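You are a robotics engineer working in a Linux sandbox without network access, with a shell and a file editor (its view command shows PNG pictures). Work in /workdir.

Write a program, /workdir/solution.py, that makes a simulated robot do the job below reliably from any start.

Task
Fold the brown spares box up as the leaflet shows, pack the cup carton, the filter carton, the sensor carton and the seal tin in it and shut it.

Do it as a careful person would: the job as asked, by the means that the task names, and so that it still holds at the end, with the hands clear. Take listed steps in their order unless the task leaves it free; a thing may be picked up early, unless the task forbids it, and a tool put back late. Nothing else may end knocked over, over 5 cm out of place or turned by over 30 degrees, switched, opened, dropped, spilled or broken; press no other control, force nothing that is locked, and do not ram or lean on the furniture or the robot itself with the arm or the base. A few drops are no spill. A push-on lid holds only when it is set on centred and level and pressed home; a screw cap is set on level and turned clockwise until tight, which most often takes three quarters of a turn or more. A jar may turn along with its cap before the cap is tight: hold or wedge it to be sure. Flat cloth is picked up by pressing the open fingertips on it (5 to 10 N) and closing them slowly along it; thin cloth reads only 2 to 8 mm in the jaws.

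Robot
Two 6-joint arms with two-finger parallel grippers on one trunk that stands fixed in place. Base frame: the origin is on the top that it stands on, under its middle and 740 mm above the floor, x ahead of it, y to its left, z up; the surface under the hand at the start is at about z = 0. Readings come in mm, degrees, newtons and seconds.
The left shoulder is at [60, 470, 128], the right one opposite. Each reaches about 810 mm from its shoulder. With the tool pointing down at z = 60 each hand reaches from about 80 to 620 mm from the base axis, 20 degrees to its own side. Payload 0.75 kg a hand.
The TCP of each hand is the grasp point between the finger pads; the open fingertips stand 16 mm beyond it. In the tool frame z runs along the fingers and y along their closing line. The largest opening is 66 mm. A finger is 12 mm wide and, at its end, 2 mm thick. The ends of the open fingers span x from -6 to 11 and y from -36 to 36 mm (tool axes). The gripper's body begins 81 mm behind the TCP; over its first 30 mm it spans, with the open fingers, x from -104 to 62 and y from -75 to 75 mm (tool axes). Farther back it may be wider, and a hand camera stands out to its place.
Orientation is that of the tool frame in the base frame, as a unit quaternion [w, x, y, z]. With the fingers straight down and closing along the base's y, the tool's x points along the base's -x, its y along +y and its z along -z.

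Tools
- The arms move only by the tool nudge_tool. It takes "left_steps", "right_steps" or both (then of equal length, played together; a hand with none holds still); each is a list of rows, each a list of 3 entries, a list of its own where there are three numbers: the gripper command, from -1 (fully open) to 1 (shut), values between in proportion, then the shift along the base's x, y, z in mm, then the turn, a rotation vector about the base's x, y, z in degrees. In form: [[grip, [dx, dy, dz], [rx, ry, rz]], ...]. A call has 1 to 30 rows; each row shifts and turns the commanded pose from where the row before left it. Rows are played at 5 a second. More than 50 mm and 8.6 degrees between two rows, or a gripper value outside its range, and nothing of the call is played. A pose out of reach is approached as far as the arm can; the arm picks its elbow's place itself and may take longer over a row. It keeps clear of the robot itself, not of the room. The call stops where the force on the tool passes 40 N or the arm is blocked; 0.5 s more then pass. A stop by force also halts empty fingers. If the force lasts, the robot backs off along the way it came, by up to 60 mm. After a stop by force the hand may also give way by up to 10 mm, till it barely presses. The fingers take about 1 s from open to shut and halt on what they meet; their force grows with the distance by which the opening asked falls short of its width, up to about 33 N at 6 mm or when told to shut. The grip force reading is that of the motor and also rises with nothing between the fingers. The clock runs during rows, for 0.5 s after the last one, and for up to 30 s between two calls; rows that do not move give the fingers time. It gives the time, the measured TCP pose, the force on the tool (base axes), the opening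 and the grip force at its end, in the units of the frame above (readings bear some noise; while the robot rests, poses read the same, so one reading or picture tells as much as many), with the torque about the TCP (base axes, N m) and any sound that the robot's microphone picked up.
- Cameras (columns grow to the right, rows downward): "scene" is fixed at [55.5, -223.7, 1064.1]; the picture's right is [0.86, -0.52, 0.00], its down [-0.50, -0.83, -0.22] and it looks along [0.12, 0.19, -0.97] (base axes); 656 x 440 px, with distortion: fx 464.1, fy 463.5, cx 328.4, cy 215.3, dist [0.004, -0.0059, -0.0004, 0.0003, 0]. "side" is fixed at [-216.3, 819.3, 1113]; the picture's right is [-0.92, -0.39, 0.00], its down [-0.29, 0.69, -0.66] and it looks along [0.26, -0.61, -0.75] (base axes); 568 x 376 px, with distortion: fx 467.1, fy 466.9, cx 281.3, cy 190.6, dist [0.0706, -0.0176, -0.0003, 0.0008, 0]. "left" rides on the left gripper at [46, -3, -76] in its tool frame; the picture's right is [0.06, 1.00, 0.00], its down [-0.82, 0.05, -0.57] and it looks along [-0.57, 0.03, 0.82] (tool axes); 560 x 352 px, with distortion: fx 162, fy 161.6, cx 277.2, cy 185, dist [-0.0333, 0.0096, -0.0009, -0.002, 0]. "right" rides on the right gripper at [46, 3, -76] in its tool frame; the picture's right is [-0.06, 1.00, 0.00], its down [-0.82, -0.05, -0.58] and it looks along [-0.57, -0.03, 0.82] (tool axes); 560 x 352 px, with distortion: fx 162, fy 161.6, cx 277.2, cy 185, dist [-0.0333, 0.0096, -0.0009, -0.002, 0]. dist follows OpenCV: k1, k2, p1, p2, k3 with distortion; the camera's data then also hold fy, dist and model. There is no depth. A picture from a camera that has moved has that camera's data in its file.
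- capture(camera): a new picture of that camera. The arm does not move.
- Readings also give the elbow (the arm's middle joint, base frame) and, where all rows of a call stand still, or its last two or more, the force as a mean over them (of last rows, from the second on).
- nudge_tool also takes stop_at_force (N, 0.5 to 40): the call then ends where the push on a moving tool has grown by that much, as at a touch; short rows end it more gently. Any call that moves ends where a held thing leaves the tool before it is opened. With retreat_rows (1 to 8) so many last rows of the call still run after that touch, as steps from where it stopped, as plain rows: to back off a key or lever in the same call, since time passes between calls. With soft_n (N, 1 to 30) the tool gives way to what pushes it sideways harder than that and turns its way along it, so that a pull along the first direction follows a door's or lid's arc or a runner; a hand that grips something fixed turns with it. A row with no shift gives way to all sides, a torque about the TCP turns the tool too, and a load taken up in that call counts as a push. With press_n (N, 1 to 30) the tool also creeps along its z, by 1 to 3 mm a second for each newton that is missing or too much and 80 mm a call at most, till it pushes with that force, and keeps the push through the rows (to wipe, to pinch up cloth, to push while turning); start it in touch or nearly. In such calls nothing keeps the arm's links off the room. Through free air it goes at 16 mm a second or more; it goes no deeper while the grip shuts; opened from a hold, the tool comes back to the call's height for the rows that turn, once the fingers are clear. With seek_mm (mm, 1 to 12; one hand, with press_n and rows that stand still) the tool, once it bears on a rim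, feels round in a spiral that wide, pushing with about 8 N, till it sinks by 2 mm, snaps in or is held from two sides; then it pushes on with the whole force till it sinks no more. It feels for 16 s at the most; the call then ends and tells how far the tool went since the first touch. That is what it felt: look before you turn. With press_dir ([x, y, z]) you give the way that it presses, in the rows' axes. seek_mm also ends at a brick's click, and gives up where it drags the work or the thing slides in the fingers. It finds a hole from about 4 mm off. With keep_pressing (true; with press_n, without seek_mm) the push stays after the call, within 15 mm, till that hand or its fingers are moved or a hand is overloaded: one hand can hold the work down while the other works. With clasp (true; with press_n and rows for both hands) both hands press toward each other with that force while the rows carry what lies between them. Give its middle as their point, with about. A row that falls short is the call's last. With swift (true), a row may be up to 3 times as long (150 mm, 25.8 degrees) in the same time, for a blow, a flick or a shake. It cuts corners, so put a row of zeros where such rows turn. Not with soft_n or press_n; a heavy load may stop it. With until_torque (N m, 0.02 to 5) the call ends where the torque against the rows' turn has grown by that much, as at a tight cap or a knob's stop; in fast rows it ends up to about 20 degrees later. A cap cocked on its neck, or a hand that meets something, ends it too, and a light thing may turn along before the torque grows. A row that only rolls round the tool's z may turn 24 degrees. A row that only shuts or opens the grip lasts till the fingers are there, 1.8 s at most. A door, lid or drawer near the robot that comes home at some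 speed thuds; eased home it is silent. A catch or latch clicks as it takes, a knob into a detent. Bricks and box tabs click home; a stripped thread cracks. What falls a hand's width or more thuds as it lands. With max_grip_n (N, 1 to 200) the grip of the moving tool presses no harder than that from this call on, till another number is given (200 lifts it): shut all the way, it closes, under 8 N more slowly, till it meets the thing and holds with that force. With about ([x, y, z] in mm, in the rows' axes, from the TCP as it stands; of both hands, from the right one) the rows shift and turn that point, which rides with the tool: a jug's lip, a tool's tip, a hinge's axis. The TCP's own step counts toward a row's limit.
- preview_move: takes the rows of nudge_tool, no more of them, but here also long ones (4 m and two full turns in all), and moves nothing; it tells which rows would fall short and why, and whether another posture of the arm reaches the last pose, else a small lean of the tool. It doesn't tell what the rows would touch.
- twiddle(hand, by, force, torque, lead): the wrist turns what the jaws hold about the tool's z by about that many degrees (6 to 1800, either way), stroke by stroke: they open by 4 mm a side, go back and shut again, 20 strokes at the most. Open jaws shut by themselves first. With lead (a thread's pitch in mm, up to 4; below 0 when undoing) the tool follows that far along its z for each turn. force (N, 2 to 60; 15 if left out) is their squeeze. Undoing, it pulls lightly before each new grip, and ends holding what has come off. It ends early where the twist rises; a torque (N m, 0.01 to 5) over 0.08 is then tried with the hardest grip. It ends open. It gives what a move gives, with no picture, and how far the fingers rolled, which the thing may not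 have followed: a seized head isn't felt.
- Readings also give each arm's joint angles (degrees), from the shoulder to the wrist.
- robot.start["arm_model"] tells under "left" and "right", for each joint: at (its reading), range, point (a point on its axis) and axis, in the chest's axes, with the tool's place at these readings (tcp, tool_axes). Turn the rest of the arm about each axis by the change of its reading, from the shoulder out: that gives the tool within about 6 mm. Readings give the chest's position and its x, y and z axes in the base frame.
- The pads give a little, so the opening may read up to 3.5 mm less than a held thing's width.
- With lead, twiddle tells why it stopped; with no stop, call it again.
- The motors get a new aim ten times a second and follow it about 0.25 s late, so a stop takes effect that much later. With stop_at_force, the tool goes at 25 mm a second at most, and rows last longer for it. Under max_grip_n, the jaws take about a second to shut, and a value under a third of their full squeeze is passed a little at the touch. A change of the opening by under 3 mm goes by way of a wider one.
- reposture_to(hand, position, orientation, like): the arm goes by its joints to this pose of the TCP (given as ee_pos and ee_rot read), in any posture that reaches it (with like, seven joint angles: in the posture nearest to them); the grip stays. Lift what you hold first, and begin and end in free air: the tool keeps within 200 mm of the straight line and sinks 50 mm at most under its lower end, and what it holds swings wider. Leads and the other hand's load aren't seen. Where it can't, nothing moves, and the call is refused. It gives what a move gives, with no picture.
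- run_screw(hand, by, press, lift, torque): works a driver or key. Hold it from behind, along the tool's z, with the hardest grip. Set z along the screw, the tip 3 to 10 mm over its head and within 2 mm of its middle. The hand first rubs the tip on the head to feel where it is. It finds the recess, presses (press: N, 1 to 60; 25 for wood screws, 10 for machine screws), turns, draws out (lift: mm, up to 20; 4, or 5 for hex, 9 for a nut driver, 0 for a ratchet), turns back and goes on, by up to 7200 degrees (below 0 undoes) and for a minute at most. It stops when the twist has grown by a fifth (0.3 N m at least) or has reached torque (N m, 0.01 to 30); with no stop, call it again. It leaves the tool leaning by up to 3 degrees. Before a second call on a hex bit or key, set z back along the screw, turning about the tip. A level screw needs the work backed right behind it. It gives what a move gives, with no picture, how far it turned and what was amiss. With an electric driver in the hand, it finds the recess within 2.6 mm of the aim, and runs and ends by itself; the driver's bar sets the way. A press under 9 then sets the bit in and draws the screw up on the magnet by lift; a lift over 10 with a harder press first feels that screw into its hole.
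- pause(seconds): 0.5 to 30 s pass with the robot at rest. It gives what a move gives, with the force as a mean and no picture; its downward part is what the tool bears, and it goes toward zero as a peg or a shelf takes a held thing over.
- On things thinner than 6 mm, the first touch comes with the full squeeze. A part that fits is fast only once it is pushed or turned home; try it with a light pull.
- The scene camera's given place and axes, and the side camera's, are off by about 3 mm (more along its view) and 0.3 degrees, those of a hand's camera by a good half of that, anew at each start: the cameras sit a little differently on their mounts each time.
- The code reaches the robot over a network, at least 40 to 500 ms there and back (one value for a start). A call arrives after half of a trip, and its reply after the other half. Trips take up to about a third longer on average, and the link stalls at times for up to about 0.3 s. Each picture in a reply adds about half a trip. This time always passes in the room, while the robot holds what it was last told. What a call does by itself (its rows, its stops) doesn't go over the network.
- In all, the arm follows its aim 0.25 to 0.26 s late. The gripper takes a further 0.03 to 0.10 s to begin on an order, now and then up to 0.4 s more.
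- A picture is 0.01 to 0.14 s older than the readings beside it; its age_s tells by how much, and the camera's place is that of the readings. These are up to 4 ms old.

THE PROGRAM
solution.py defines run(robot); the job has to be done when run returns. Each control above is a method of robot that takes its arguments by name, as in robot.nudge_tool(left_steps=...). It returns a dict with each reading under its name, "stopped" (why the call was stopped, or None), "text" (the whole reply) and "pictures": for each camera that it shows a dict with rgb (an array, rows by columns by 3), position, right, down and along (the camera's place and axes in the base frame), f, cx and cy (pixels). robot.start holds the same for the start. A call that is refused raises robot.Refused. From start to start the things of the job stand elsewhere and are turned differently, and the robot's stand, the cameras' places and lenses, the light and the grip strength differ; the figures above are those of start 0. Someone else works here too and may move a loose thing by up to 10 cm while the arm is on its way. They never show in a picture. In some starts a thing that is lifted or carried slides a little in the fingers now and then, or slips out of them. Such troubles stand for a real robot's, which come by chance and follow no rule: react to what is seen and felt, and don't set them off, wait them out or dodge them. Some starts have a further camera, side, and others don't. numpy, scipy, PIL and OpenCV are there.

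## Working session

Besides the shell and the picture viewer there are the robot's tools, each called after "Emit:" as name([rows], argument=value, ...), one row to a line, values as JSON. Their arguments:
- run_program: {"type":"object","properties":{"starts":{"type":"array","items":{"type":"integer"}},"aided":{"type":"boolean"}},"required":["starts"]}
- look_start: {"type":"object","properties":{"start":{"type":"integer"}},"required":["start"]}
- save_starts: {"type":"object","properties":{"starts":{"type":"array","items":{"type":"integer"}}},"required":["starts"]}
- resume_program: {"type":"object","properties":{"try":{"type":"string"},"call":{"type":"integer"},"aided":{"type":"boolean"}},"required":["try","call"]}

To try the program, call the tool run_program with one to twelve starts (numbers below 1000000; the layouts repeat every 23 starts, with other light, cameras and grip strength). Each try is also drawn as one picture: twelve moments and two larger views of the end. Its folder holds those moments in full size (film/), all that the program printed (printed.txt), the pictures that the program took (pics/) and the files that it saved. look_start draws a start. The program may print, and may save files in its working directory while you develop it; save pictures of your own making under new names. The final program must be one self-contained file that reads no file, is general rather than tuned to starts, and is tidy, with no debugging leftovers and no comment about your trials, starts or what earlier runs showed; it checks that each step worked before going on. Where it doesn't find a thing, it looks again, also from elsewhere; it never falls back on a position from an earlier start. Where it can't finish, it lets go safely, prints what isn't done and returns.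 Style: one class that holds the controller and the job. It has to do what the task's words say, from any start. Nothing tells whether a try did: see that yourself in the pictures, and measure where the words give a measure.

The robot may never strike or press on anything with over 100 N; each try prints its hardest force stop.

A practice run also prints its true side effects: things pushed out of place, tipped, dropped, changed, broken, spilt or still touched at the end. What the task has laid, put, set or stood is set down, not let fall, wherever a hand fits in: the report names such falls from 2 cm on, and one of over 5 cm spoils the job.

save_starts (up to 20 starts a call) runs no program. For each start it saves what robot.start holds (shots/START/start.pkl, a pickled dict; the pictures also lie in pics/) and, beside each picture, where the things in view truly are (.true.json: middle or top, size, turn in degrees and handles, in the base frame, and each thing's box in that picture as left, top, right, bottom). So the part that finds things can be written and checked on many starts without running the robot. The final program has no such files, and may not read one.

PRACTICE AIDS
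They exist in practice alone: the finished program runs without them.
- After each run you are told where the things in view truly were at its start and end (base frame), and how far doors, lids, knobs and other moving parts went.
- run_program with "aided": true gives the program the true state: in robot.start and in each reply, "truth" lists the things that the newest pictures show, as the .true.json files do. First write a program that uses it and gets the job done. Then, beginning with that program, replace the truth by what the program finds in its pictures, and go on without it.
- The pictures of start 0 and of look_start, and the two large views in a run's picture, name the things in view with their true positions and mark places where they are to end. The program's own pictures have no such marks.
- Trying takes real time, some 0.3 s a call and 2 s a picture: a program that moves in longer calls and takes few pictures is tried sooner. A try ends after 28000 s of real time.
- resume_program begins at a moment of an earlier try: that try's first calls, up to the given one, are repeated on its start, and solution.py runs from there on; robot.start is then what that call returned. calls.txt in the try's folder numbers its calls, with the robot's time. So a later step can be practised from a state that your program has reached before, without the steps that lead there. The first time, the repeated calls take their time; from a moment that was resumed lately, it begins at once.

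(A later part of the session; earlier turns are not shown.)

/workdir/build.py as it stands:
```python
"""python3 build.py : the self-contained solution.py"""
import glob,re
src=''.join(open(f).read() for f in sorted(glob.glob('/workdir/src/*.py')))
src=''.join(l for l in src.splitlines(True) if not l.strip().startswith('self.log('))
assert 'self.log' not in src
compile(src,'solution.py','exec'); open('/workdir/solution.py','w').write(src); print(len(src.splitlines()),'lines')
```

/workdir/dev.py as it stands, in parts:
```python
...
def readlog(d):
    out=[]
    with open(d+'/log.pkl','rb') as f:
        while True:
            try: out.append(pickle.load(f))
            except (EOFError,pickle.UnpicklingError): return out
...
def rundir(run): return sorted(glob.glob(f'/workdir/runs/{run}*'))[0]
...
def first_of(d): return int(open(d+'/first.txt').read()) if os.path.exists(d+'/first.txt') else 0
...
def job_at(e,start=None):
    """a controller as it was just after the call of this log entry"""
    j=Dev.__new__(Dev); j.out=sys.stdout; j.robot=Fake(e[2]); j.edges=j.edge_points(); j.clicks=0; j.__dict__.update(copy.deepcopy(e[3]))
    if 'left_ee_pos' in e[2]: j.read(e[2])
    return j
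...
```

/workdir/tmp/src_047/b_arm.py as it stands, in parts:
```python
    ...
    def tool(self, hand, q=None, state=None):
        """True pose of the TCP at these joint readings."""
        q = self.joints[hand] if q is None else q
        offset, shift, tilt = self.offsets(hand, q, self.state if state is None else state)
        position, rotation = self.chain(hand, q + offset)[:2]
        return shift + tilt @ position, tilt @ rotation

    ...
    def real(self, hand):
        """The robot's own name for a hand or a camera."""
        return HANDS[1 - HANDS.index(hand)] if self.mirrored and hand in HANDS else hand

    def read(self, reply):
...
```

```bash
cd /workdir && cat src/f_lid.py
```

```text
    # ------------------------------------------------------------------ the lid

    def raise_back(self):
        """Tips the box forward to get at the flap, then pulls the back wall up by it."""
        def plan(closing):
            def at(back, lid, flap, opening=0.0, away=0.0, pull=0.0):
                rotation = aim([0.0, -1.0, 0.0], np.array([0, 0, closing]))
                stop = Stop(np.array([50.0, 266.0 + away, 1.5]), rotation, 0, opening, (0.0, pull, 0.0))
                return self.carried("flap", stop, {"back": back, "lid": lid, "flap": flap})
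            first = [self.tipped(at(self.angle("back") - 1.0, self.angle("lid") - 1.0, self.angle("flap") + 22.0, opening, away), -72.0, 15.0)
                     for opening, away in ((OPENING, 60.0), (OPENING, 0.0), (0.0, 0.0))]
            return (first + [at(12, 14, 12)] + [at(*angles, pull=5.0) for angles in ((19, 22, 6), (30, 28, 6), (45, 30, 6), (62, 30, 0), (78, 30, -8))]
                    + [at(60, 24, 4), at(44, 16, 0), at(44, 16, 0, 40.0), at(44, 16, 0, 40.0, 60.0)])

        if self.angle("back") > 24.0:
            return
        for sign in "+-" if self.tries % 2 else "":
            self.fold_ear("back", sign)
        self.withdraw("right")
        stops = self.prepare("left", plan)
        self.tip_box("right", -72.0, 15.0)
        self.move("left", stops[1:2], 10.0, True)
        self.move("left", stops[2:3] * 4)
        self.check_grip("left", "flap")
        self.set_down("right")
        self.move("left", stops[3:9], 8.0)
        self.wait(6)
        self.check_grip("left", "flap")
        self.move("left", stops[9:], 12.0)
        self.assume({"back": 37.0, "lid": 14.0})
        self.release("right")
        self.look("left", doubtful=["back", "lid", "flap"])
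        if self.angle("back") < 24.0:
            raise Trouble("the back wall does not stay up")

    def behind_lid(self, closing, across, back, lid, away=0.0):
        """The upper finger bears on the lid; as the lid comes down, the lower one comes to lie on the back wall."""
        lever = max(np.interp(lid, [30.0, 66.0], [38.0, 58.0]), (60.0 - 48.0 * np.sin(np.radians(back))) / np.sin(np.radians(np.clip(back + lid, 30.0, 90.0))))
        tip = self.carried("lid", Stop(np.array([0.0, 119.5 + lever, -1.0]), np.eye(3), 0, 0.0), {"back": back, "lid": lid}).point
        rise, run = tip[2] - 40.0, 72.0 - tip[1]
        tilt = min(np.interp(back + lid, [60.0, 110.0], [54.0, 45.0]), np.degrees(np.arctan2(rise, run)))
        opening = np.clip(rise / np.sin(np.radians(tilt)), 56.0, 64.0)
        return Stop(tip + [0.0, away, 0.0], lean(across, tilt, [0, -closing, 0]), closing, opening)

    def back_plan(self, closing, across):
        """Pushes the back wall up against the ears."""
        back, lid = self.angle("back"), self.angle("lid")
        return ([self.behind_lid(closing, across, back, lid, away) for away in (50.0, 10.0)]
                + [self.behind_lid(closing, across, angle, lid) for angle in np.linspace(back, 92.0, 5)])

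    def square_back(self):
        stops = self.prepare("left", self.back_plan, LEANS, list(product((-30.0, 0.0, 30.0), (-20.0, -42.0))),
                             [{"back": 90.0, "lid": self.angle("lid") + 8.0}])
        self.move("left", stops[1:], 8.0)
        self.wait(6)
        self.move("left", stops[-2::-1], 12.0)
        self.assume({"back": 44.0})
        self.look("left", doubtful=["back", "lid"])
        if self.angle("back") < 30.0:
            raise Trouble("the back wall does not stay up")

    def fold_wing(self, sign):
        """Twists a wing past square by its top corner, then presses it nearly flat on the lid between the fingers."""
        name, s = "wing" + sign, float(sign + "1")
        spots = [(u, v) for u in (-30.0, 0.0, 30.0) for v in (0.0, 25.0)]

        def twisting(closing, tilt):
            rotation = aim([-s * np.sin(np.radians(tilt)), -np.cos(np.radians(tilt)), 0.0], np.array([0, 0, closing]))

            def at(angle, opening, back=0.0):
                return self.carried(name, Stop(np.array([116.0 * s, 213.0, 1.5]) - back * rotation[:, 2], rotation, 0, opening), {name: angle})
            now = self.angle(name)
            return ([at(now, 45.0, 55.0), at(now, 45.0), at(now, 0.0)] + [at(angle, 0.0) for angle in np.linspace(now, 143, 8)[1:]]
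                    + [at(110, 0.0), at(82, 0.0), at(82, 22.0), at(82, 22.0, 50.0)])

        def pressing(closing, tilt):
            def at(angle, extra=0.0, back=0.0):
                half = np.radians(90.0 - angle / 2)
                inward, across = np.array([-s * np.cos(half), 0.0, np.sin(half)]), np.array([s * np.sin(half), 0.0, np.cos(half)])
                rotation = aim(np.sin(np.radians(tilt)) * inward - [0.0, np.cos(np.radians(tilt)), 0.0], closing * across)
                reach = 30.0 - 6.0 * np.cos(np.radians(tilt)) * np.cos(half)
                point = np.array([92.0 * s, 208.0, 1.5]) + inward * (27.0 * np.cos(half) - 4.0) - back * rotation[:, 2]
                return self.carried("lid", Stop(point, rotation, 0, min(2 * reach * np.sin(half) + 3.0 + extra, OPENING)), {})
            now = self.angle(name)
            return ([at(now, 16.0, 48.0), at(now, 16.0)] + [at(angle) for angle in np.linspace(now, 168, 8)]
                    + [at(130, 4.0), at(100, 14.0), at(100, 14.0, 46.0)])

        if self.angle(name) < 74.0:
            self.twist("left", name, self.prepare("left", twisting, list(product((1, -1), (28, 36, 45))), spots), 83.0)
        stops = self.prepare("left", pressing, list(product((1, -1), (33, 42))), spots)
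        self.move("left", stops[1:2], 15.0, True)
        self.move("left", stops[2:10], 7.0)
        self.wait(7)
        self.move("left", stops[10:], 12.0)
        self.assume({name: 95.0})
        self.look("left", doubtful=[name])
        if self.angle(name) < 89.0:
            raise Trouble("a wing does not stay square")

    def fold_flap(self):
        """Twists the flap a little past square. It keeps enough spring to hold the shut lid."""
        def plan(closing, tilt):
            rotation = aim([np.sin(np.radians(tilt)), -np.cos(np.radians(tilt)), 0.0], np.array([0, 0, closing]))

            def at(angle, opening, away=0.0):
                give = np.interp(angle, [60.0, 105.0], [0.0, 5.0])
                stop = Stop(np.array([40.0, 268.0, 1.5]) - away * rotation[:, 2], rotation, 0, opening)
                return self.carried("flap", stop, {"flap": angle, "back": self.angle("back") - give, "lid": self.angle("lid") - give})
            now = self.angle("flap")
            return ([at(now, 50.0, 48.0), at(now, 50.0), at(now, 0.0)] + [at(angle, 0.0) for angle in np.linspace(now, 110, 8)[1:]]
                    + [at(85, 0.0), at(62, 0.0), at(62, 24.0), at(62, 24.0, 42.0)])

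        spots = list(product((0.0,) if self.packed else (-30.0, 0.0, 30.0), (-20.0, 10.0)))
        self.twist("left", "flap", self.prepare("left", plan, list(product((1, -1), (40, 25, -25, -40))), spots), 61.0)
        self.look("left", doubtful=["flap"])
        if self.angle("flap") < 48.0:
            raise Trouble("the flap does not stay bent")

    def on_flap(self, closing, across, lid, flap, away=0.0):
        """The shut fingers on the outer face of the flap."""
        tip = self.carried("flap", Stop(np.array([0.0, 280.0, -1.0]), np.eye(3), 0, 0.0), {"back": 89.0, "lid": lid, "flap": flap}).point
        rotation = lean(across, -45, [0, closing, 0])
        return Stop(tip - away * rotation[:, 2], rotation, 0, 0.0)

    def lid_felt(self, closing):
        """The lid's angle on the upright back wall, from where the left hand's upper finger bears on it."""
        _, y, z = self.fingertip("left", closing) - [0.0, 71.0, 49.5]
        return np.degrees(np.arctan2(z, y)) - 88.0

    def shut(self):
        """Pushes the lid most of the way down against a backstop, tucks the flap in and presses the lid home."""
        def backstop(closing, across):
            stop = Stop(np.array([0.0, -75.5, 28.0]), lean(across, -42, [closing, 0, 0]), 0, 50.0)
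            return [stop._replace(point=stop.point + shift) for shift in ([0.0, -45.0, 38.0], [0.0, -10.0, 0.0], 0.0)]

        def lowering(*option):
            return self.back_plan(*option) + [self.behind_lid(*option, 91.0, lid) for lid in (25, 40, 50, 70, 89)
                                              if lid > min(self.angle("lid"), 49.0)]

        def tucking(*option):
            lid, flap = self.angle("back") + self.angle("lid") - 90.0, self.angle("flap")
            return ([self.on_flap(*option, lid, flap, away) for away in (45.0, 5.0)]
                    + [self.on_flap(*option, lid, angle) for angle in np.linspace(flap + 5.0, 123.0, 6)]
                    + [self.on_flap(*option, angle, 123.0) for angle in np.linspace(lid, 79.0, 6)[1:]]
                    + [self.on_flap(*option, 79.0, 123.0, away) for away in (14.0, 45.0)])

        if self.angle("flap") < 48.0:
            self.fold_flap()
        self.withdraw("left")
        brace = self.prepare("right", backstop, LEANS)
        self.move("right", brace[1:], 8.0, True)
        option = self.approach("left", lowering, LEANS)
        self.move("left", lowering(*option)[1:-2], 7.0)
        asked = 50.0 + np.clip(61.0 - 2.0 * self.tries - self.lid_felt(option[0]), 0.0, 16.0)
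        self.move("left", [self.behind_lid(*option, 91.0, asked)], 4.0)
        self.move("right", brace[1::-1], 12.0, True)
        self.assume({"back": 90.5, "lid": self.lid_felt(option[0]), "back ear+": 90.0, "back ear-": 90.0})
        self.loosen(lid=[3.0])
        tuck = self.prepare("right", tucking, LEANS)
        lid = self.angle("back") + self.angle("lid") - 90.5
        if lid > 71.0:
            raise Trouble("the lid came down too far for the flap")
        self.move("right", tuck[1:2], 8.0, True)
        self.move("right", tuck[2:8], 3.0)
        for angle, stop in zip(np.linspace(asked, 81.0 - np.clip(lid - asked, 0.0, 8.0), 6)[1:], tuck[8:13]):
            self.move_both(self.behind_lid(*option, 91.0, angle), stop, 3.0)
        self.move("left", [self.behind_lid(*option, 91.0, 85.0 - np.clip(lid - asked, 0.0, 4.0))], 3.0)
        self.move("right", tuck[13:], 4.0)
        self.press_home(self.behind_lid(*option, 91.0, 89.0), tuck[-1])

    def press_home(self, left, right):
        """Pushes the tucked lid down with the left hand, looks at it, and presses its front edge home with the right hand."""
        self.move("left", [left], 3.0)
        self.wait(4)
        self.move("left", [left._replace(point=left.point + shift, opening=OPENING) for shift in ([0.0, 3.0, 10.0], [0.0, 25.0, 70.0])], 6.0)
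        self.assume({"back": 88.5, "lid": 92.0, "flap": 88.0})
        self.look("left", "right", doubtful=["lid", "flap"])
        if self.angle("back") + self.angle("lid") < 168.0 or self.angle("flap") < 65.0:
            raise Trouble("the lid is not shut")
        above, home = (right._replace(point=np.array([0.0, -42.0, height])) for height in (80.0, 50.0))
        self.move("right", [above], 12.0, True)
        self.move("right", [home, home._replace(push=(0.0, 0.0, -8.0))], 4.0)
        self.wait(4)
        height = self.fingertip("right")[2]
        self.move("right", [above], 6.0)
        if height > 62.0:
            raise Trouble("the lid does not go home")
```

```bash
cd /workdir && sed -n '/STEP 15/,/STEP 16/p' runs/048_start123/out.txt | cut -c1-170; sed -n '/STEP 17/,/STEP 18/p' runs/048_start131/out.txt | cut -c1-170; ls runs/048_start123 runs/048_start123/film; cat show.py | head -30
```

```text
[427] STEP 15 pack filter carton t 895 box [194.7  -6.4   3.4]
[428] choose right 20.0 (1, np.float64(80.62861152221836), 180, 0) None
[431]   look for filter carton right 0.81 170 -190
[434] TROUBLE the right hand does not hold the filter carton
[443]   look moved 1 cpu 0.2 dbox [ 4.9 -3.6  0.1] lid 13/16 flap 68/61 be+ 74/85
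[445]   look for cup carton scene 0.81 233 19
[445]   look for filter carton scene 0.91 204 -268
[445]   look for sensor carton scene 0.88 256 -279
[445]   look for seal tin scene 0.9 258 -192
[446] choose right 19.0 (1, np.float64(-89.13187527750387), -180, 0) None
[449]   look for filter carton right 0.87 202 -265
[456]   look r [ 0.4  1.4 -0.5] moved 1 cpu 0.2 dbox [ 6.1 -4.2  0.4] be+ 74/85
[463]   look for filter carton right 0.75 154 13
[463] STEP 16 pack sensor carton t 951 box [195.1  -6.2   3.4]
[451] STEP 17 pack seal tin t 973 box [196.1  -0.6   3.3]
[452] choose right 20.0 (1, -180, -90, 0) None
[455]   look for seal tin right 0.9 274 -282
[462]   look r [ 0.4  0.6 -0.5] moved 0 cpu 0.2 dbox [ 3.2  0.  -0.6] rim 82/86 inner 97/93 back 40/35 be+ 79/84
[469]   look for seal tin right 0.75 144 -25
[469] TROUBLE the seal tin does not lie in its place
[475]   look moved 5 cpu 0.8 dbox [ 3.6 -0.6 -0.1] rim 82/86 inner 97/93 lid 9/16 be+ 79/84
[477]   look for cup carton scene 0.76 230 22
[477]   look for filter carton scene 0.79 146 13
[477]   look for sensor carton scene 0.9 232 -27
[477]   look for seal tin scene 0.61 148 -29
[477]   look for seal tin side 0.59 144 -25
[478] STEP 18 shut t 1020 box [191.6  -2.6   2.9]
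runs/048_start123:
calls.txt
ck_0.pkl
ck_1.pkl
ck_10.pkl
ck_11.pkl
ck_12.pkl
ck_13.pkl
ck_14.pkl
ck_15.pkl
ck_16.pkl
ck_17.pkl
ck_18.pkl
ck_2.pkl
ck_3.pkl
ck_4.pkl
ck_5.pkl
ck_6.pkl
ck_7.pkl
ck_8.pkl
ck_9.pkl
film
film.png
log.pkl
out.txt
pics
printed.txt
solution.py
src.txt

runs/048_start123/film:
00_0s.png
01_91s.png
02_150s.png
03_332s.png
04_489s.png
05_548s.png
06_696s.png
07_793s.png
08_856s.png
09_940s.png
10_1015s.png
11_1098s.png
"""python3 show.py RUN FIRST LAST [finger] : calls of a run"""
import sys; from dev import *
d=rundir(sys.argv[1]); L=readlog(d); f=first_of(d); a,b=int(sys.argv[2]),int(sys.argv[3]); fin=int(sys.argv[4]) if len(sys.argv)>4 else 0
told={}
for c in range(max(a-1,f+1),min(b+1,f+len(L))):
    e=L[c-f]
    if e[0]=='capture' or e[3] is None: continue
    j=job_at(e); t=truth_of(e[2],j.mirrored); bx=t.pop('box',None)
    ch=' '.join(f'{short(k)}={v:.0f}' for k,v in t.items() if abs(v-told.get(k,0))>1.4); told.update({k:v for k,v in t.items() if abs(v-told.get(k,0))>1.4})
    if c<a: continue
    o,Y=j.box_pose(); line=f"{c} {'.'.join(f'{n}{l}' for n,l in e[4] if n not in ('move','attempt'))[-34:]} "
    for h in HANDS:
        if j.real(h)+'_steps' in e[1] or e[0]=='pause' and 0:
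            p,R=j.tool(h,j.goal[h]); g=Y.T@(p+R@(TIP+[0,fin*j.width[h]/2,0])-o)
            line+=f"{h[0]} {j.fingertip(h,fin)} err{(j.fingertip(h,fin)-g).round().astype(int)} F{(Y.T@j.force[h]).round().astype(int)} w{j.width[h]} "
    print(' '.join((line+(f'box{np.round(bx[:4]).astype(int)} ' if bx else '')+ch+(' STOP' if e[2].get('stopped') else '')+(' CLICK' if 'click' in e[2]['text'] else '')+(' THUD' if 'thud' in e[2]['text'] else '')).split()).replace('[ ','[').replace(' ]',']'))
```

View /workdir/runs/048_start123/film.png

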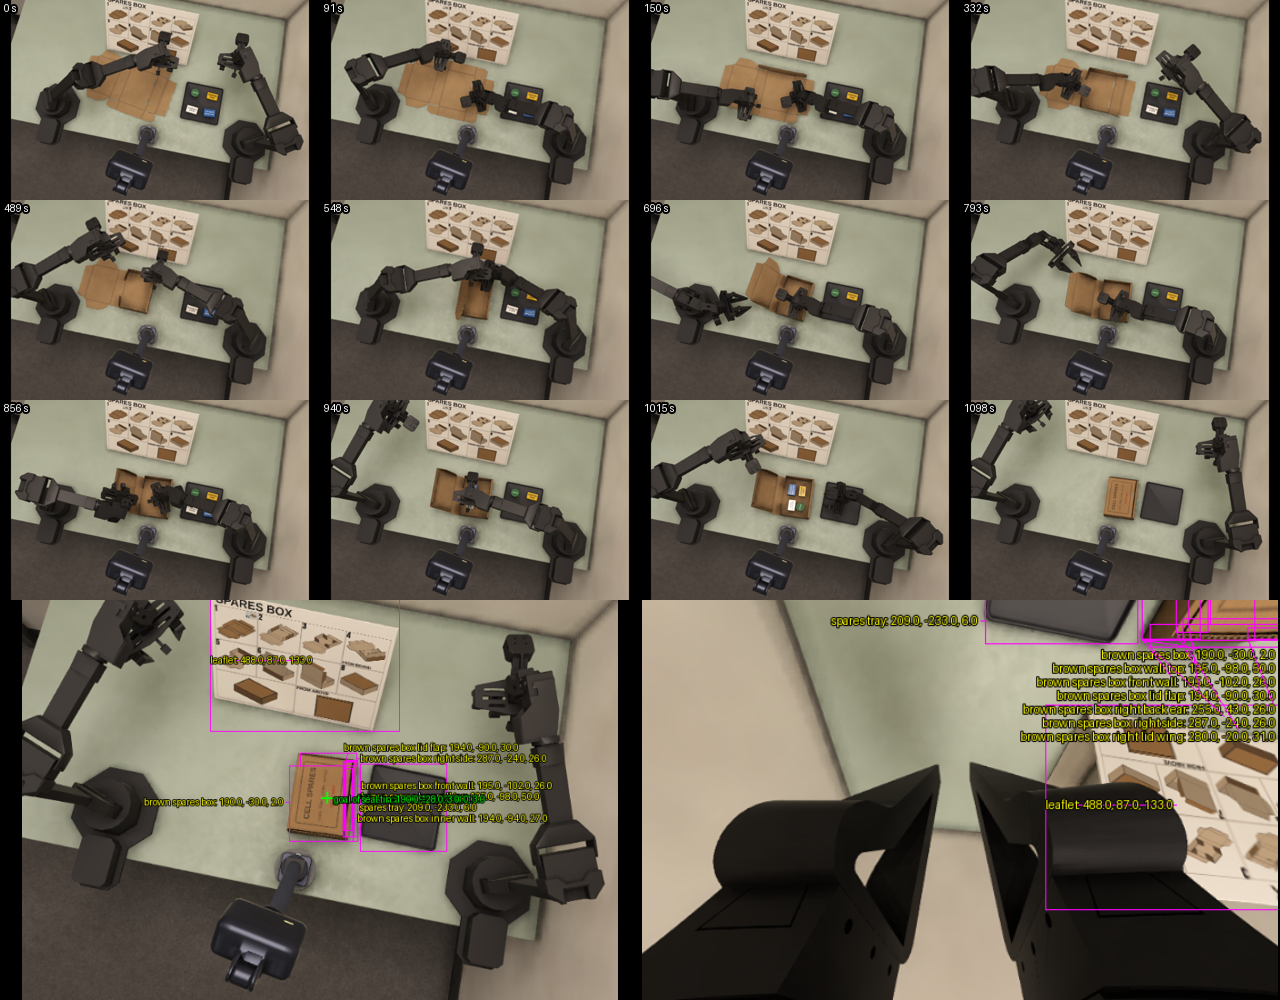

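```bash
cd /workdir && cp -r src tmp/src_048 && python3 build.py && python3 -m pyflakes solution.py 2>&1 | head; python3 - <<'EOF'
import re
s=open('/workdir/solution.py').read()
for m in re.findall(r'def (\w+)',s)+re.findall(r'^([A-Z_]+) =',s,re.M):
    if len(re.findall(r'\b'+m+r'\b',s))<2: print('unused',m)
print(max(map(len,s.splitlines())), sum(len(l)>140 for l in s.splitlines()))
EOF
```

```text
1727 lines
python3.13: No module named pyflakes
unused __init__
159 16
```

Emit:
run_program(starts=[132,133])

```text
start 132: the program ran to its end; ended at 1036 s after 533 calls; force stops 0; side effects: none; picture: runs/049_start132/film.png
truly, at the start (base frame, mm): brown spares box middle [199.0, 61.0, 2.0], turned -3.0 degrees; cup carton middle [175.0, -285.0, 15.0], turned 80.0 degrees; brown spares box inside top [199.0, 62.0, 3.0], turned -3.0 degrees; filter carton middle [196.0, -201.0, 14.0], turned 71.0 degrees; sensor carton middle [258.0, -306.0, 14.0], turned 73.0 degrees; seal tin middle [280.0, -222.0, 14.0], turned 76.0 degrees; brown spares box lid flap middle [215.0, 333.0, 2.0], turned to 0.0 degrees (shut 90.0, open 0.0); brown spares box right lid wing middle [320.0, 243.0, 2.0], turned to 0.0 degrees (shut 90.0, open 0.0); leaflet middle [464.0, 181.0, 133.0], turned -82.0 degrees; brown spares box lid middle [210.0, 247.0, 2.0], turned to 0.0 degrees (shut 90.0, open 0.0); spares tray middle [228.0, -254.0, 6.0], turned 76.0 degrees; brown spares box right back ear middle [324.0, 149.0, 2.0], turned to 0.0 degrees (shut 90.0, open 0.0); brown spares box left lid wing middle [100.0, 256.0, 2.0], turned to 0.0 degrees (shut 90.0, open 0.0); brown spares box back wall middle [204.0, 156.0, 2.0], turned to -0.0 degrees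 (shut 90.0, open 0.0)
truly, at the end (base frame, mm): brown spares box middle [192.0, -1.0, 2.0], turned 6.0 degrees; brown spares box inside top [192.0, 1.0, 3.0], turned 6.0 degrees; leaflet middle [464.0, 181.0, 133.0], turned -82.0 degrees; spares tray middle [230.0, -252.0, 6.0], turned 75.0 degrees; brown spares box right back ear middle [254.0, 75.0, 26.0], turned to 89.4 degrees (shut 90.0, open 0.0); brown spares box wall top middle [199.0, -69.0, 50.0], turned to 81.5 degrees (shut 90.0, open 0.0); brown spares box front wall middle [199.0, -72.0, 26.0], turned to 89.5 degrees (shut 90.0, open 0.0); brown spares box back wall middle [184.0, 72.0, 26.0], turned to 87.4 degrees (shut 90.0, open 0.0); brown spares box inner wall middle [199.0, -65.0, 27.0], turned to 97.5 degrees (shut 90.0, open 0.0); brown spares box right lid wing middle [282.0, 13.0, 31.0], turned to 94.2 degrees (shut 90.0, open 0.0); brown spares box lid flap middle [198.0, -61.0, 29.0], turned to 86.8 degrees (shut 90.0, open 0.0); brown spares box right side middle [288.0, 9.0, 26.0], turned to 89.8 degrees (shut 90.0, open 0.0)
truly, parts that move: brown spares box lid flap turns from 90 (shut) to 0 (open) degrees: 0 at the start, -17.5 to 132 on the way, 86.8 at the end; brown spares box right lid wing turns from 90 (shut) to 0 (open) degrees: 0 at the start, 0 to 163.2 on the way, 94.2 at the end; brown spares box lid turns from 90 (shut) to 0 (open) degrees: 0 at the start, -0.2 to 93.1 on the way, 92.8 at the end; brown spares box right back ear turns from 90 (shut) to 0 (open) degrees: 0 at the start, -11 to 139.4 on the way, 89.4 at the end; brown spares box left lid wing turns from 90 (shut) to 0 (open) degrees: 0 at the start, 0 to 166 on the way, 97.2 at the end; brown spares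 box back wall turns from 90 (shut) to 0 (open) degrees: -0 at the start, -1.1 to 90.6 on the way, 87.4 at the end; brown spares box right front ear turns from 90 (shut) to 0 (open) degrees: -0 at the start, -11 to 138.6 on the way, 89.6 at the end; brown spares box inner wall turns from 90 (shut) to 0 (open) degrees: 0 at the start, 0 to 108.8 on the way, 97.5 at the end

start 133: the program ran to its end; ended at 1058 s after 512 calls; force stops 0; side effects: none; picture: runs/049_start133/film.png
truly, at the start (base frame, mm): brown spares box middle [179.0, 113.0, 2.0], turned 17.0 degrees; cup carton middle [258.0, -282.0, 15.0], turned -168.0 degrees; brown spares box inside top [179.0, 115.0, 3.0], turned 17.0 degrees; filter carton middle [171.0, -294.0, 14.0], turned -177.0 degrees; sensor carton middle [246.0, -197.0, 14.0], turned -175.0 degrees; seal tin middle [160.0, -208.0, 14.0], turned -172.0 degrees; leaflet middle [476.0, 113.0, 133.0], turned -99.0 degrees; brown spares box right front ear middle [323.0, 56.0, 2.0], turned to -0.0 degrees (shut 90.0, open 0.0); brown spares box inner wall middle [224.0, -30.0, 2.0], turned to 0.0 degrees (shut 90.0, open 0.0); brown spares box wall top middle [216.0, -4.0, 2.0], turned to -0.0 degrees (shut 90.0, open 0.0); brown spares box front wall middle [208.0, 22.0, 2.0], turned to -0.0 degrees (shut 90.0, open 0.0); brown spares box right side middle [295.0, 149.0, 2.0], turned to 0.0 degrees (shut 90.0, open 0.0); brown spares box right back ear middle [266.0, 240.0, 2.0], turned to 0.0 degrees (shut 90.0, open 0.0); brown spares box left front ear middle [93.0, -15.0, 2.0], turned to -0.0 degrees (shut 90.0, open 0.0); spares tray middle [209.0, -245.0, 6.0], turned -172.0 degrees; brown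 spares box back wall middle [151.0, 205.0, 2.0], turned to -0.0 degrees (shut 90.0, open 0.0)
truly, at the end (base frame, mm): brown spares box middle [191.0, -10.0, 2.0], turned 4.0 degrees; brown spares box inside top [191.0, -8.0, 3.0], turned 4.0 degrees; leaflet middle [476.0, 113.0, 133.0], turned -99.0 degrees; spares tray middle [209.0, -245.0, 6.0], turned -172.0 degrees; brown spares box right back ear middle [256.0, 63.0, 26.0], turned to 89.4 degrees (shut 90.0, open 0.0); brown spares box wall top middle [195.0, -78.0, 50.0], turned to 80.4 degrees (shut 90.0, open 0.0); brown spares box front wall middle [195.0, -82.0, 26.0], turned to 89.5 degrees (shut 90.0, open 0.0); brown spares box inner wall middle [195.0, -75.0, 27.0], turned to 98.7 degrees (shut 90.0, open 0.0); brown spares box lid flap middle [195.0, -70.0, 25.0], turned to 85.3 degrees (shut 90.0, open 0.0); brown spares box back wall middle [186.0, 62.0, 26.0], turned to 87.5 degrees (shut 90.0, open 0.0)
truly, parts that move: brown spares box right front ear turns from 90 (shut) to 0 (open) degrees: -0 at the start, -14.1 to 137.5 on the way, 89.6 at the end; brown spares box inner wall turns from 90 (shut) to 0 (open) degrees: 0 at the start, 0 to 108.6 on the way, 98.7 at the end; brown spares box wall top turns from 90 (shut) to 0 (open) degrees: -0 at the start, -0.1 to 98.1 on the way, 80.4 at the end; brown spares box front wall turns from 90 (shut) to 0 (open) degrees: -0 at the start, -0 to 90.7 on the way, 89.5 at the end; brown spares box right side turns from 90 (shut) to 0 (open) degrees: 0 at the start, -0.1 to 141.3 on the way, 89.6 at the end; brown spares box right back ear turns from 90 (shut) to 0 (open) degrees: 0 at the start, -14.1 to 138.2 on the way, 89.4 at the end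; brown spares box left front ear turns from 90 (shut) to 0 (open) degrees: -0 at the start, -27.5 to 136.1 on the way, 89.6 at the end; brown spares box back wall turns from 90 (shut) to 0 (open) degrees: -0 at the start, -1.1 to 90.5 on the way, 87.5 at the end
```

View /workdir/runs/049_start133/film.png

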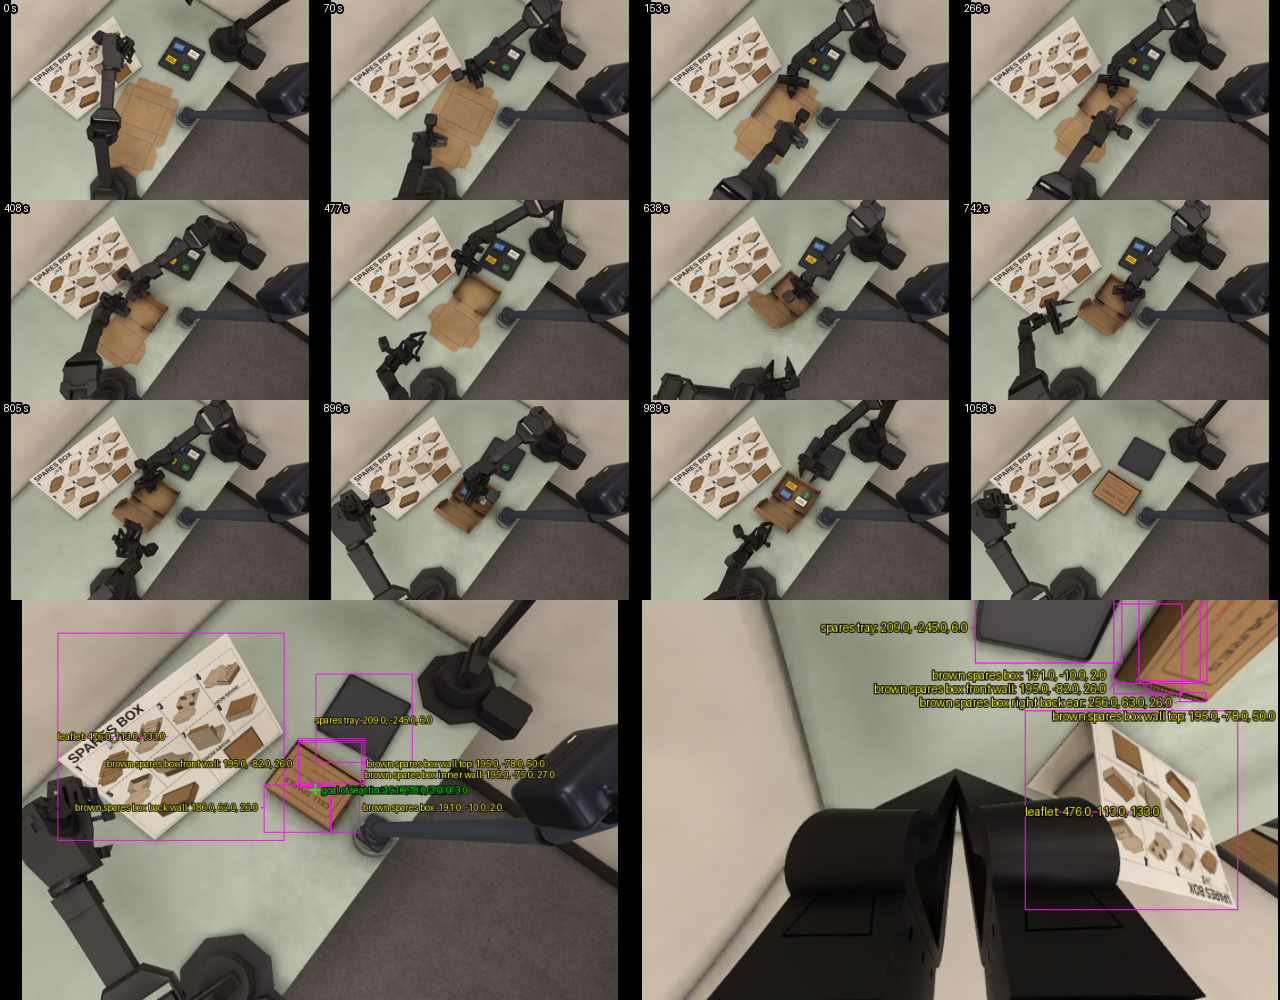

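```bash
cd /workdir && cp solution.py tmp/solution_049.py; cat runs/049_*/printed.txt; cat events.py; ls start0/pics; python3 - <<'EOF'
from dev import *
L=readlog('runs/048_start123')
r=L[-1][2]
for e in L[::-1]:
    if e[2].get('truth') and e[0]=='capture':
        for t in e[2]['truth']:
            if 'box' in t['name'] and len(t['name'])<26 or 'goal' in t['name']: print(t)
        break
EOF
```

```text
"""python3 events.py RUN : things that moved by themselves, and where the spares ended in the box"""
import sys; from dev import *
for run in sorted(glob.glob(f'runs/{sys.argv[1]}_*')):
    L=readlog(run); line=run[-3:]; last={}; end={}
    for i,e in enumerate(L):
        T={t['name']:t for t in e[2].get('truth',[])}
        for k in list(SPARES)+['spares tray','leaflet']:
            if k in T:
                c=np.array(T[k]['centre']); held=any(n=='pack' and l>18 for n,l in e[4])
                if k in last and np.linalg.norm(c-last[k])>6 and not held and not(e[3] and k in e[3]['packed']): line+=f" [{i} {k} {(c-last[k]).round()} {e[4][:2]}]"
                last[k]=c
                if e[3] and k in e[3]['packed'] and k not in end and 'brown spares box' in T:
                    m=e[3]['mirrored']; b=truth_of(e[2],m)['box']; p=about(2,-np.radians(b[2]))@(c*[1,-1 if m else 1,1]-[b[0],b[1],0]); end[k]=(p[:2]-BERTHS[k]).round().astype(int).tolist()
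    print(line,list(end.values()))
000_left.json
000_left.png
000_right.json
000_right.png
000_scene.json
000_scene.png
000_side.json
000_side.png
{'name': 'brown spares box', 'centre': [190.0, -29.0, 2.0], 'size': [193.0, 143.0, 3.0], 'yaw': 4.0, 'tilt': 0, 'foot_top_z': [0.0, 3.0]}
{'name': 'brown spares box inside', 'top': [190.0, -28.0, 3.0], 'size': [166.0, 106.0], 'yaw': 4.0}
{'name': 'brown spares box wall top', 'centre': [195.0, -98.0, 50.0], 'moves': 'turns', 'axis': [-1.0, -0.06, 0.0], 'pivot': [195.0, -101.0, 50.0], 'now': 81.9, 'shut_open': [90.0, 0.0]}
{'name': 'brown spares box lid', 'centre': [190.0, -24.0, 47.0], 'moves': 'turns', 'axis': [1.0, 0.06, 0.0], 'pivot': [186.0, 42.0, 50.0], 'now': 92.3, 'shut_open': [90.0, 0.0]}
```

```bash
cd /workdir && cat > tmp/b.py <<'EOF'
from dev import *
for run in sorted(glob.glob('runs/04[678]_*')):
    L=readlog(run); out=[]; cur=None
    for i,e in enumerate(L):
        if e[0]=='capture' or not e[3] or not e[4] or e[4][0][0]!='pack' or 'truth' not in e[2]: continue
        h='left' if e[3]['mirrored'] else 'right'; r=e[2]
        if r[h+'_grip_width']-e[3]['grip']['right']<3 or r[h+'_grasp_force']<5: cur=None; continue
        R=Rotation.from_quat(np.roll(r[h+'_ee_rot'],-1)).as_matrix()
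        for t in r['truth']:
            if t['name'] in SPARES:
                d=R.T@(np.array(t['centre'])-r[h+'_ee_pos'])
                if np.linalg.norm(d[:2])<32:
                    if cur is None or cur[0]!=t['name']: cur=[t['name'],d]
                    elif np.linalg.norm(d-cur[1])>4 or t.get('tilt',0)>7: out.append(f"{i} {t['name'][:3]} {(d-cur[1]).round()} tilt {t.get('tilt')}"); cur[1]=d
    if out: print(run[5:],out)
EOF
python3 -c "import sys; sys.path.insert(0,'.'); exec(open('tmp/b.py').read())" | cut -c1-260; grep -h "STOP" runs/04[678]_*/out.txt | grep "pack" | cut -c1-150 | head
```

```text
046_start102 ['364 fil [ 5. -9. -2.] tilt 1', '400 sea [ 0.  6. -2.] tilt 0']
046_start103 ['406 cup [-2. 10. -2.] tilt 1', '426 fil [ -0. -12.   3.] tilt 3', '444 sen [13. -9.  1.] tilt 1', '445 sen [-2.  7.  1.] tilt 1']
046_start104 ['392 cup [8. 1. 1.] tilt 1', '411 fil [  1. -16.   1.] tilt 1', '433 sen [-0.  9.  0.] tilt 1']
046_start105 ['483 cup [  3. -11.   1.] tilt 1', '501 fil [-8. -3.  1.] tilt 1', '523 sen [ 3. -8.  0.] tilt 1']
046_start107 ['401 fil [-4. -3.  4.] tilt 1']
046_start108 ['391 cup [ 5. -3.  3.] tilt 2', '409 fil [-7.  2.  2.] tilt 1']
046_start111 ['385 cup [-4. 11. -4.] tilt 2', '403 fil [ 7.  2. -3.] tilt 1', '422 sen [-4. -4. -2.] tilt 0', '440 sea [-9. -0. -2.] tilt 1']
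046_start113 ['426 cup [ -2. -11.  -1.] tilt 1', '448 fil [ 4.  4. -1.] tilt 1', '485 sea [-9. -2. -0.] tilt 0']
047_start108 ['405 cup [-0. -3.  4.] tilt 0', '423 fil [-7.  2.  2.] tilt 1', '442 sen [ 4. -2.  1.] tilt 2']
047_start112 ['392 cup [-2. -4. -1.] tilt 0', '410 fil [-2. -5. -1.] tilt 0', '446 sea [-3. -3. -1.] tilt 2']
047_start115 ['415 cup [-5. -2. 10.] tilt 10', '416 cup [-1. -0. -0.] tilt 10', '418 cup [1. 1. 0.] tilt 10', '420 cup [-0. -1. -1.] tilt 9']
047_start116 ['435 cup [ 4. 11.  4.] tilt 2', '492 sea [11.  4. -1.] tilt 1']
047_start117 ['450 cup [3. 3. 0.] tilt 0', '469 fil [6. 4. 2.] tilt 1']
047_start118 ['442 cup [-4. -0.  4.] tilt 1']
047_start119 ['400 cup [-2. -5. -0.] tilt 2', '442 sen [ 4.  9. -0.] tilt 1']
047_start120 ['385 cup [2. 1. 3.] tilt 2', '406 fil [ 0.  8. -1.] tilt 1', '442 sea [ 0. -4. -1.] tilt 1']
047_start121 ['408 cup [-7.  5. -2.] tilt 1', '426 fil [ 24. -14.  -1.] tilt 1', '446 sen [-0.  4. -2.] tilt 1', '464 sea [-10.  30.  -4.] tilt 2']
047_start122 ['387 cup [-9.  1. -5.] tilt 1', '388 cup [-1. -5.  2.] tilt 1']
048_start102 ['405 fil [ 5. -7. -2.] tilt 1', '441 sea [-1.  5. -1.] tilt 0']
048_start114 ['400 cup [ 4. -3. -0.] tilt 0', '418 fil [ -7. -20.  -2.] tilt 1', '421 fil [-3.  3.  1.] tilt 1']
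048_start122 ['392 cup [-9. -0. -5.] tilt 1', '393 cup [-3. -5.  3.] tilt 2', '412 fil [ 5. -2. -4.] tilt 1', '448 sea [ 8. -2. -2.] tilt 1']
048_start123 ['421 cup [-4.  1.  2.] tilt 0', '453 fil [1. 6. 2.] tilt 1', '475 sen [-3.  1.  2.] tilt 1']
048_start124 ['462 fil [4. 8. 1.] tilt 1', '480 sen [ 4. -1.  0.] tilt 1', '498 sea [-2. -6. -0.] tilt 1']
048_start125 ['401 fil [ 5. -7. -1.] tilt 0', '437 sea [-1.  5. -2.] tilt 1', '442 sea [-2. -1. -1.] tilt 33']
048_start126 ['428 cup [-1. 10. -1.] tilt 2', '447 fil [ -0. -13.   1.] tilt 0', '465 sen [12. -8.  1.] tilt 0', '466 sen [-1.  7.  1.] tilt 1', '484 sea [11. -0. -1.] tilt 1']
048_start127 ['398 cup [8. 1. 2.] tilt 1', '421 fil [  7. -14.   1.] tilt 1']
048_start128 ['409 cup [  4. -10.   1.] tilt 1', '427 fil [-8. -4.  0.] tilt 2', '445 sen [ 2. -8.  0.] tilt 1']
048_start129 ['413 fil [ 0. -6.  2.] tilt 1', '449 sea [-3. -7. -0.] tilt 1']
048_start130 ['440 fil [-4. -4.  1.] tilt 1']
048_start131 ['404 cup [ 5. -4.  2.] tilt 3', '422 fil [-6.  3.  2.] tilt 1']
```

```bash
cd /workdir && sed -n '/def play/,$p' src/b_arm.py
```

```text
    def play(self, tracks, free=False, again=4, **options):
        """Plays tracks of (joint readings, opening, push); moves through free air teach the joints' friction."""
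        before_all = dict(self.joints)
        rows, entries = {hand: [] for hand in tracks}, []
        for index in range(max(map(len, tracks.values()))):
            new = {hand: self.row_for(hand, *track[min(index, len(track) - 1)]) for hand, track in tracks.items()}
            count = max(map(len, new.values()))
            for hand, mine in new.items():
                rows[hand] += mine + [[mine[0][0], [0.0] * 3, [0.0] * 3]] * (count - len(mine))
            entries += [index] * count
        for first in range(0, len(entries), 30):
            reply = self.robot.nudge_tool(**{self.real(hand) + "_steps": mine[first:first + 30] for hand, mine in rows.items()}, **options)
            self.read(reply)
            if reply["stopped"] or "out of reach" in reply["text"]:
                self.order.update({hand: self.at_ease(hand) for hand in (HANDS if reply["stopped"] else tracks)})
                if not again or "left the tool" not in str(reply["stopped"]):
                    self.goal, self.pushing = dict(self.joints), {hand: np.zeros(3) for hand in HANDS}
                    raise Trouble(reply["stopped"] or "a pose was out of reach")
                row = re.search(r"row (\d+)", reply["stopped"])
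                done = entries[min(first + (int(row[1]) if row else 30), len(entries)) - 1]
                rest = {hand: [(self.goal[hand], self.grip[hand], self.pushing[hand])] for hand in HANDS}
                rest.update({hand: track[min(done, len(track) - 1):] for hand, track in tracks.items()})
                return self.play(rest, False, again - 1, **options)
        for hand in tracks if free else ():
            short = np.degrees(self.goal[hand] - self.joints[hand])
            moved = np.degrees(np.abs(self.joints[hand] - before_all[hand])) > 0.1
            for row, way in enumerate((1, -1)):
                self.lag[hand][row] += 0.6 * np.clip(short, -0.6, 0.6) * (self.way[hand] == way) * (moved | (short * way > 0))

    # ------------------------------------------------------------------ moves

    def box_pose(self, state=None):
        x, y, yaw = (self.state if state is None else state)[SLOT["box"]]
        return np.array([x, y, 0.0]), about(2, np.radians(yaw))

    def place(self, point, rotation, finger=0, opening=0.0):
        """Pose of the TCP that brings a fingertip (+1, -1; 0 for the middle) to a point of the box frame."""
        origin, yaw = self.box_pose()
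        return origin + yaw @ (point - rotation @ (TIP + [0.0, finger * opening / 2, 0.0])), yaw @ rotation

    def fingertip(self, hand, finger=0):
        """Where a fingertip is, in the box frame."""
        origin, yaw = self.box_pose()
        position, rotation = self.tool(hand)
        return yaw.T @ (position + rotation @ (TIP + [0.0, finger * self.width[hand] / 2, 0.0]) - origin)

    def here(self, hand, opening):
        """The stop at which a hand stands."""
        return Stop(self.fingertip(hand), self.box_pose()[1].T @ self.tool(hand, self.goal[hand])[1], 0, opening)

    def wait(self, seconds):
        self.read(self.robot.pause(seconds=seconds))

    def relax(self, hand):
        """Takes all push off an arm where it stands."""
        self.goal[hand], self.lead[hand], self.way[hand], self.pushing[hand] = self.joints[hand], np.zeros(6), np.zeros(6), np.zeros(3)
        self.play({hand: [(self.goal[hand], self.grip[hand], self.pushing[hand])] * 2})

    def track(self, hand, stops, step=12.0):
        """Rows through stops of (pose, opening, push in the base frame), in straight lines of the fingertips."""
        q, opening, push = self.goal[hand], self.grip[hand], self.pushing[hand]
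        position, rotation = self.tool(hand, q)
        rows = []
        for (new_position, new_rotation), new_opening, new_push in stops:
            tip, new_tip = position + rotation @ TIP, new_position + new_rotation @ TIP
            swing = turn_of(new_rotation @ rotation.T)
            count = int(max(np.linalg.norm(new_tip - tip) / step, np.linalg.norm(swing) / min(6.5, step / 2),
                            abs(new_opening - opening) / 14.0, np.linalg.norm(new_push - push) / 2.5)) + 1
            for share in np.arange(1, count + 1) / count:
                now = turn(swing * share) @ rotation
                q = np.clip(self.solve(hand, tip + (new_tip - tip) * share - now @ TIP, now, q), *ENDS.T)
                rows.append((q, opening + (new_opening - opening) * share, push + (new_push - push) * share))
            position, rotation, opening, push = new_position, new_rotation, new_opening, new_push
        self.pushing[hand] = push
        return rows

    def move(self, hand, stops, step=12.0, free=False, **options):
        """Goes through stops of (point, rotation, finger, opening, push), all in the box frame."""
        yaw = self.box_pose()[1]
        stops = [(self.place(*stop[:4]), stop.opening, yaw @ stop.push) for stop in stops]
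        self.play({hand: self.track(hand, stops, step)}, free, **options)

    def move_both(self, left, right, step=12.0):
        """Takes each hand to a stop, both in the same time."""
        yaw = self.box_pose()[1]
        tracks = {hand: self.track(hand, [(self.place(*stop[:4]), stop.opening, yaw @ stop.push)], step)
                  for hand, stop in zip(HANDS, (left, right))}
        count = max(map(len, tracks.values()))
        self.play({hand: [track[index * len(track) // count] for index in range(count)] for hand, track in tracks.items()})

    def swing(self, hand, start, end):
        """Joint readings for the rows that take the joints straight from one posture to another."""
        poses = [self.chain(hand, start + (end - start) * share) for share in np.linspace(0.0, 1.0, 13)]
        count = int(12 * max(max(np.linalg.norm(b[0] - a[0]) / 30.0, np.linalg.norm(turn_of(b[1] @ a[1].T)) / 6.5)
                             for a, b in zip(poses, poses[1:]))) + 1
        return [start + (end - start) * share for share in np.arange(1, count + 1) / count]
```

```bash
cd /workdir && cat > tmp/held.py <<'EOF'
import sys; from dev import *
def held(run,a,b,name):
    d=rundir(run); L=readlog(d); f=first_of(d); print(run)
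    for i in range(a,min(b,f+len(L))):
        e=L[i-f]; r=e[2]
        if e[0]=='capture': continue
        j=job_at(e); p,R=j.tool('right'); m=[1,-1 if j.mirrored else 1,1]
        for t in r.get('truth',[]):
            if t['name'].startswith(name): c=np.array(t['centre'])*m; print(' ',i,e[4][0][1],'w',j.width['right'],'gf',r[j.real('right')+'_grasp_force'],'rel',(R.T@(c-p)).round(),'z',c[2],'yaw',t.get('yaw'),'tilt',t.get('tilt'),str(r['stopped'] or '')[:60])
EOF
python3 -c "
import sys; sys.path[:0]=['.','tmp']; from held import *
held('047_start121',459,472,'seal'); held('047_start115',412,423,'cup'); held('048_start125',435,446,'seal'); held('048_start129',411,422,'filter')"
```

```text
047_start121
  459 13 w 65.5 gf 0.0 rel [ 2. -5. 73.] z 14.0 yaw -159.0 tilt 0 
  461 20 w 62.0 gf 0.1 rel [-1. -7. 41.] z 14.0 yaw -159.0 tilt 0 
  462 21 w 62.0 gf 0.0 rel [-2. -5. 16.] z 14.0 yaw -159.0 tilt 0 
  463 22 w 40.6 gf 19.4 rel [-1. -8. 15.] z 13.0 yaw -159.0 tilt 0 
  464 26 w 40.6 gf 19.2 rel [ 1.  7. 14.] z 76.0 yaw 66.0 tilt 2 
  466 28 w 40.6 gf 19.2 rel [ 1.  7. 13.] z 77.0 yaw 66.0 tilt 2 
  468 30 w 40.6 gf 19.0 rel [ 3.  8. 14.] z 35.0 yaw 66.0 tilt 2 
  469 31 w 40.6 gf 18.7 rel [ 3.  8. 14.] z 13.0 yaw 66.0 tilt 2 
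  470 33 w 47.6 gf 0.1 rel [ 2.  8. 13.] z 13.0 yaw 66.0 tilt 0 
  471 34 w 47.6 gf 0.0 rel [16.  7. 75.] z 13.0 yaw 66.0 tilt 0 
047_start115
  412 20 w 58.0 gf 0.1 rel [ 5. -2. 36.] z 15.0 yaw 79.0 tilt 0 
  413 21 w 58.1 gf 0.0 rel [ 5. -3. 12.] z 15.0 yaw 79.0 tilt 0 
  414 22 w 37.0 gf 18.8 rel [ 4. -0. 11.] z 15.0 yaw 78.0 tilt 0 
  415 26 w 37.0 gf 18.5 rel [-7.  1. 19.] z 68.0 yaw -180.0 tilt 10 
  416 26 w 37.0 gf 18.7 rel [-8.  0. 19.] z 68.0 yaw -175.0 tilt 10 
  418 28 w 37.0 gf 18.5 rel [-7.  1. 19.] z 68.0 yaw -175.0 tilt 10 
  420 30 w 37.0 gf 18.2 rel [-7.  1. 16.] z 30.0 yaw -176.0 tilt 9 
  421 31 w 37.0 gf 18.6 rel [-7.  1. 15.] z 14.0 yaw -175.0 tilt 0 
  422 33 w 44.3 gf 0.0 rel [-3. -0.  9.] z 14.0 yaw -175.0 tilt 0 
048_start125
  435 21 w 62.4 gf 0.0 rel [ 5. -4. 13.] z 14.0 yaw 136.0 tilt 0 
  436 22 w 40.5 gf 20.7 rel [ 5. -3. 12.] z 13.0 yaw 136.0 tilt 0 
  437 26 w 40.5 gf 20.8 rel [ 4.  3. 12.] z 81.0 yaw -133.0 tilt 1 
  439 28 w 40.5 gf 21.2 rel [ 5.  3. 12.] z 81.0 yaw -133.0 tilt 1 
  441 30 w 40.5 gf 20.7 rel [-1.  5. 12.] z 37.0 yaw -132.0 tilt 1 
  442 31 w 40.3 gf 20.7 rel [-3.  4. 10.] z 21.0 yaw -136.0 tilt 33 
  443 33 w 48.4 gf 0.1 rel [-5.  3.  4.] z 22.0 yaw -136.0 tilt 33 
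  444 34 w 48.4 gf 0.0 rel [-3.  1. 72.] z 22.0 yaw -136.0 tilt 33 
  445 35 w 65.9 gf 0.1 rel [-3.  2. 72.] z 22.0 yaw -136.0 tilt 33 
048_start129
  411 21 w 54.3 gf 0.2 rel [15. -4.  6.] z 14.0 yaw -175.0 tilt 0 
  412 22 w 33.2 gf 19.2 rel [16. -2.  5.] z 14.0 yaw -174.0 tilt 0 
  413 26 w 33.2 gf 19.2 rel [14. -3.  6.] z 80.0 yaw -177.0 tilt 1 
  415 28 w 33.2 gf 19.2 rel [13. -4.  5.] z 81.0 yaw -177.0 tilt 1 
  417 30 w 33.2 gf 19.3 rel [15. -1.  8.] z 36.0 yaw -176.0 tilt 2 
  418 31 w 33.2 gf 19.3 rel [15. -1.  8.] z 13.0 yaw -177.0 tilt 1 
  419 33 w 40.6 gf 0.0 rel [15. -1.  8.] z 13.0 yaw -177.0 tilt 0 
  420 34 w 40.6 gf 0.0 rel [40. -2. 69.] z 13.0 yaw -177.0 tilt 0 
  421 35 w 65.9 gf 0.1 rel [41. -2. 71.] z 13.0 yaw -177.0 tilt 0 
```

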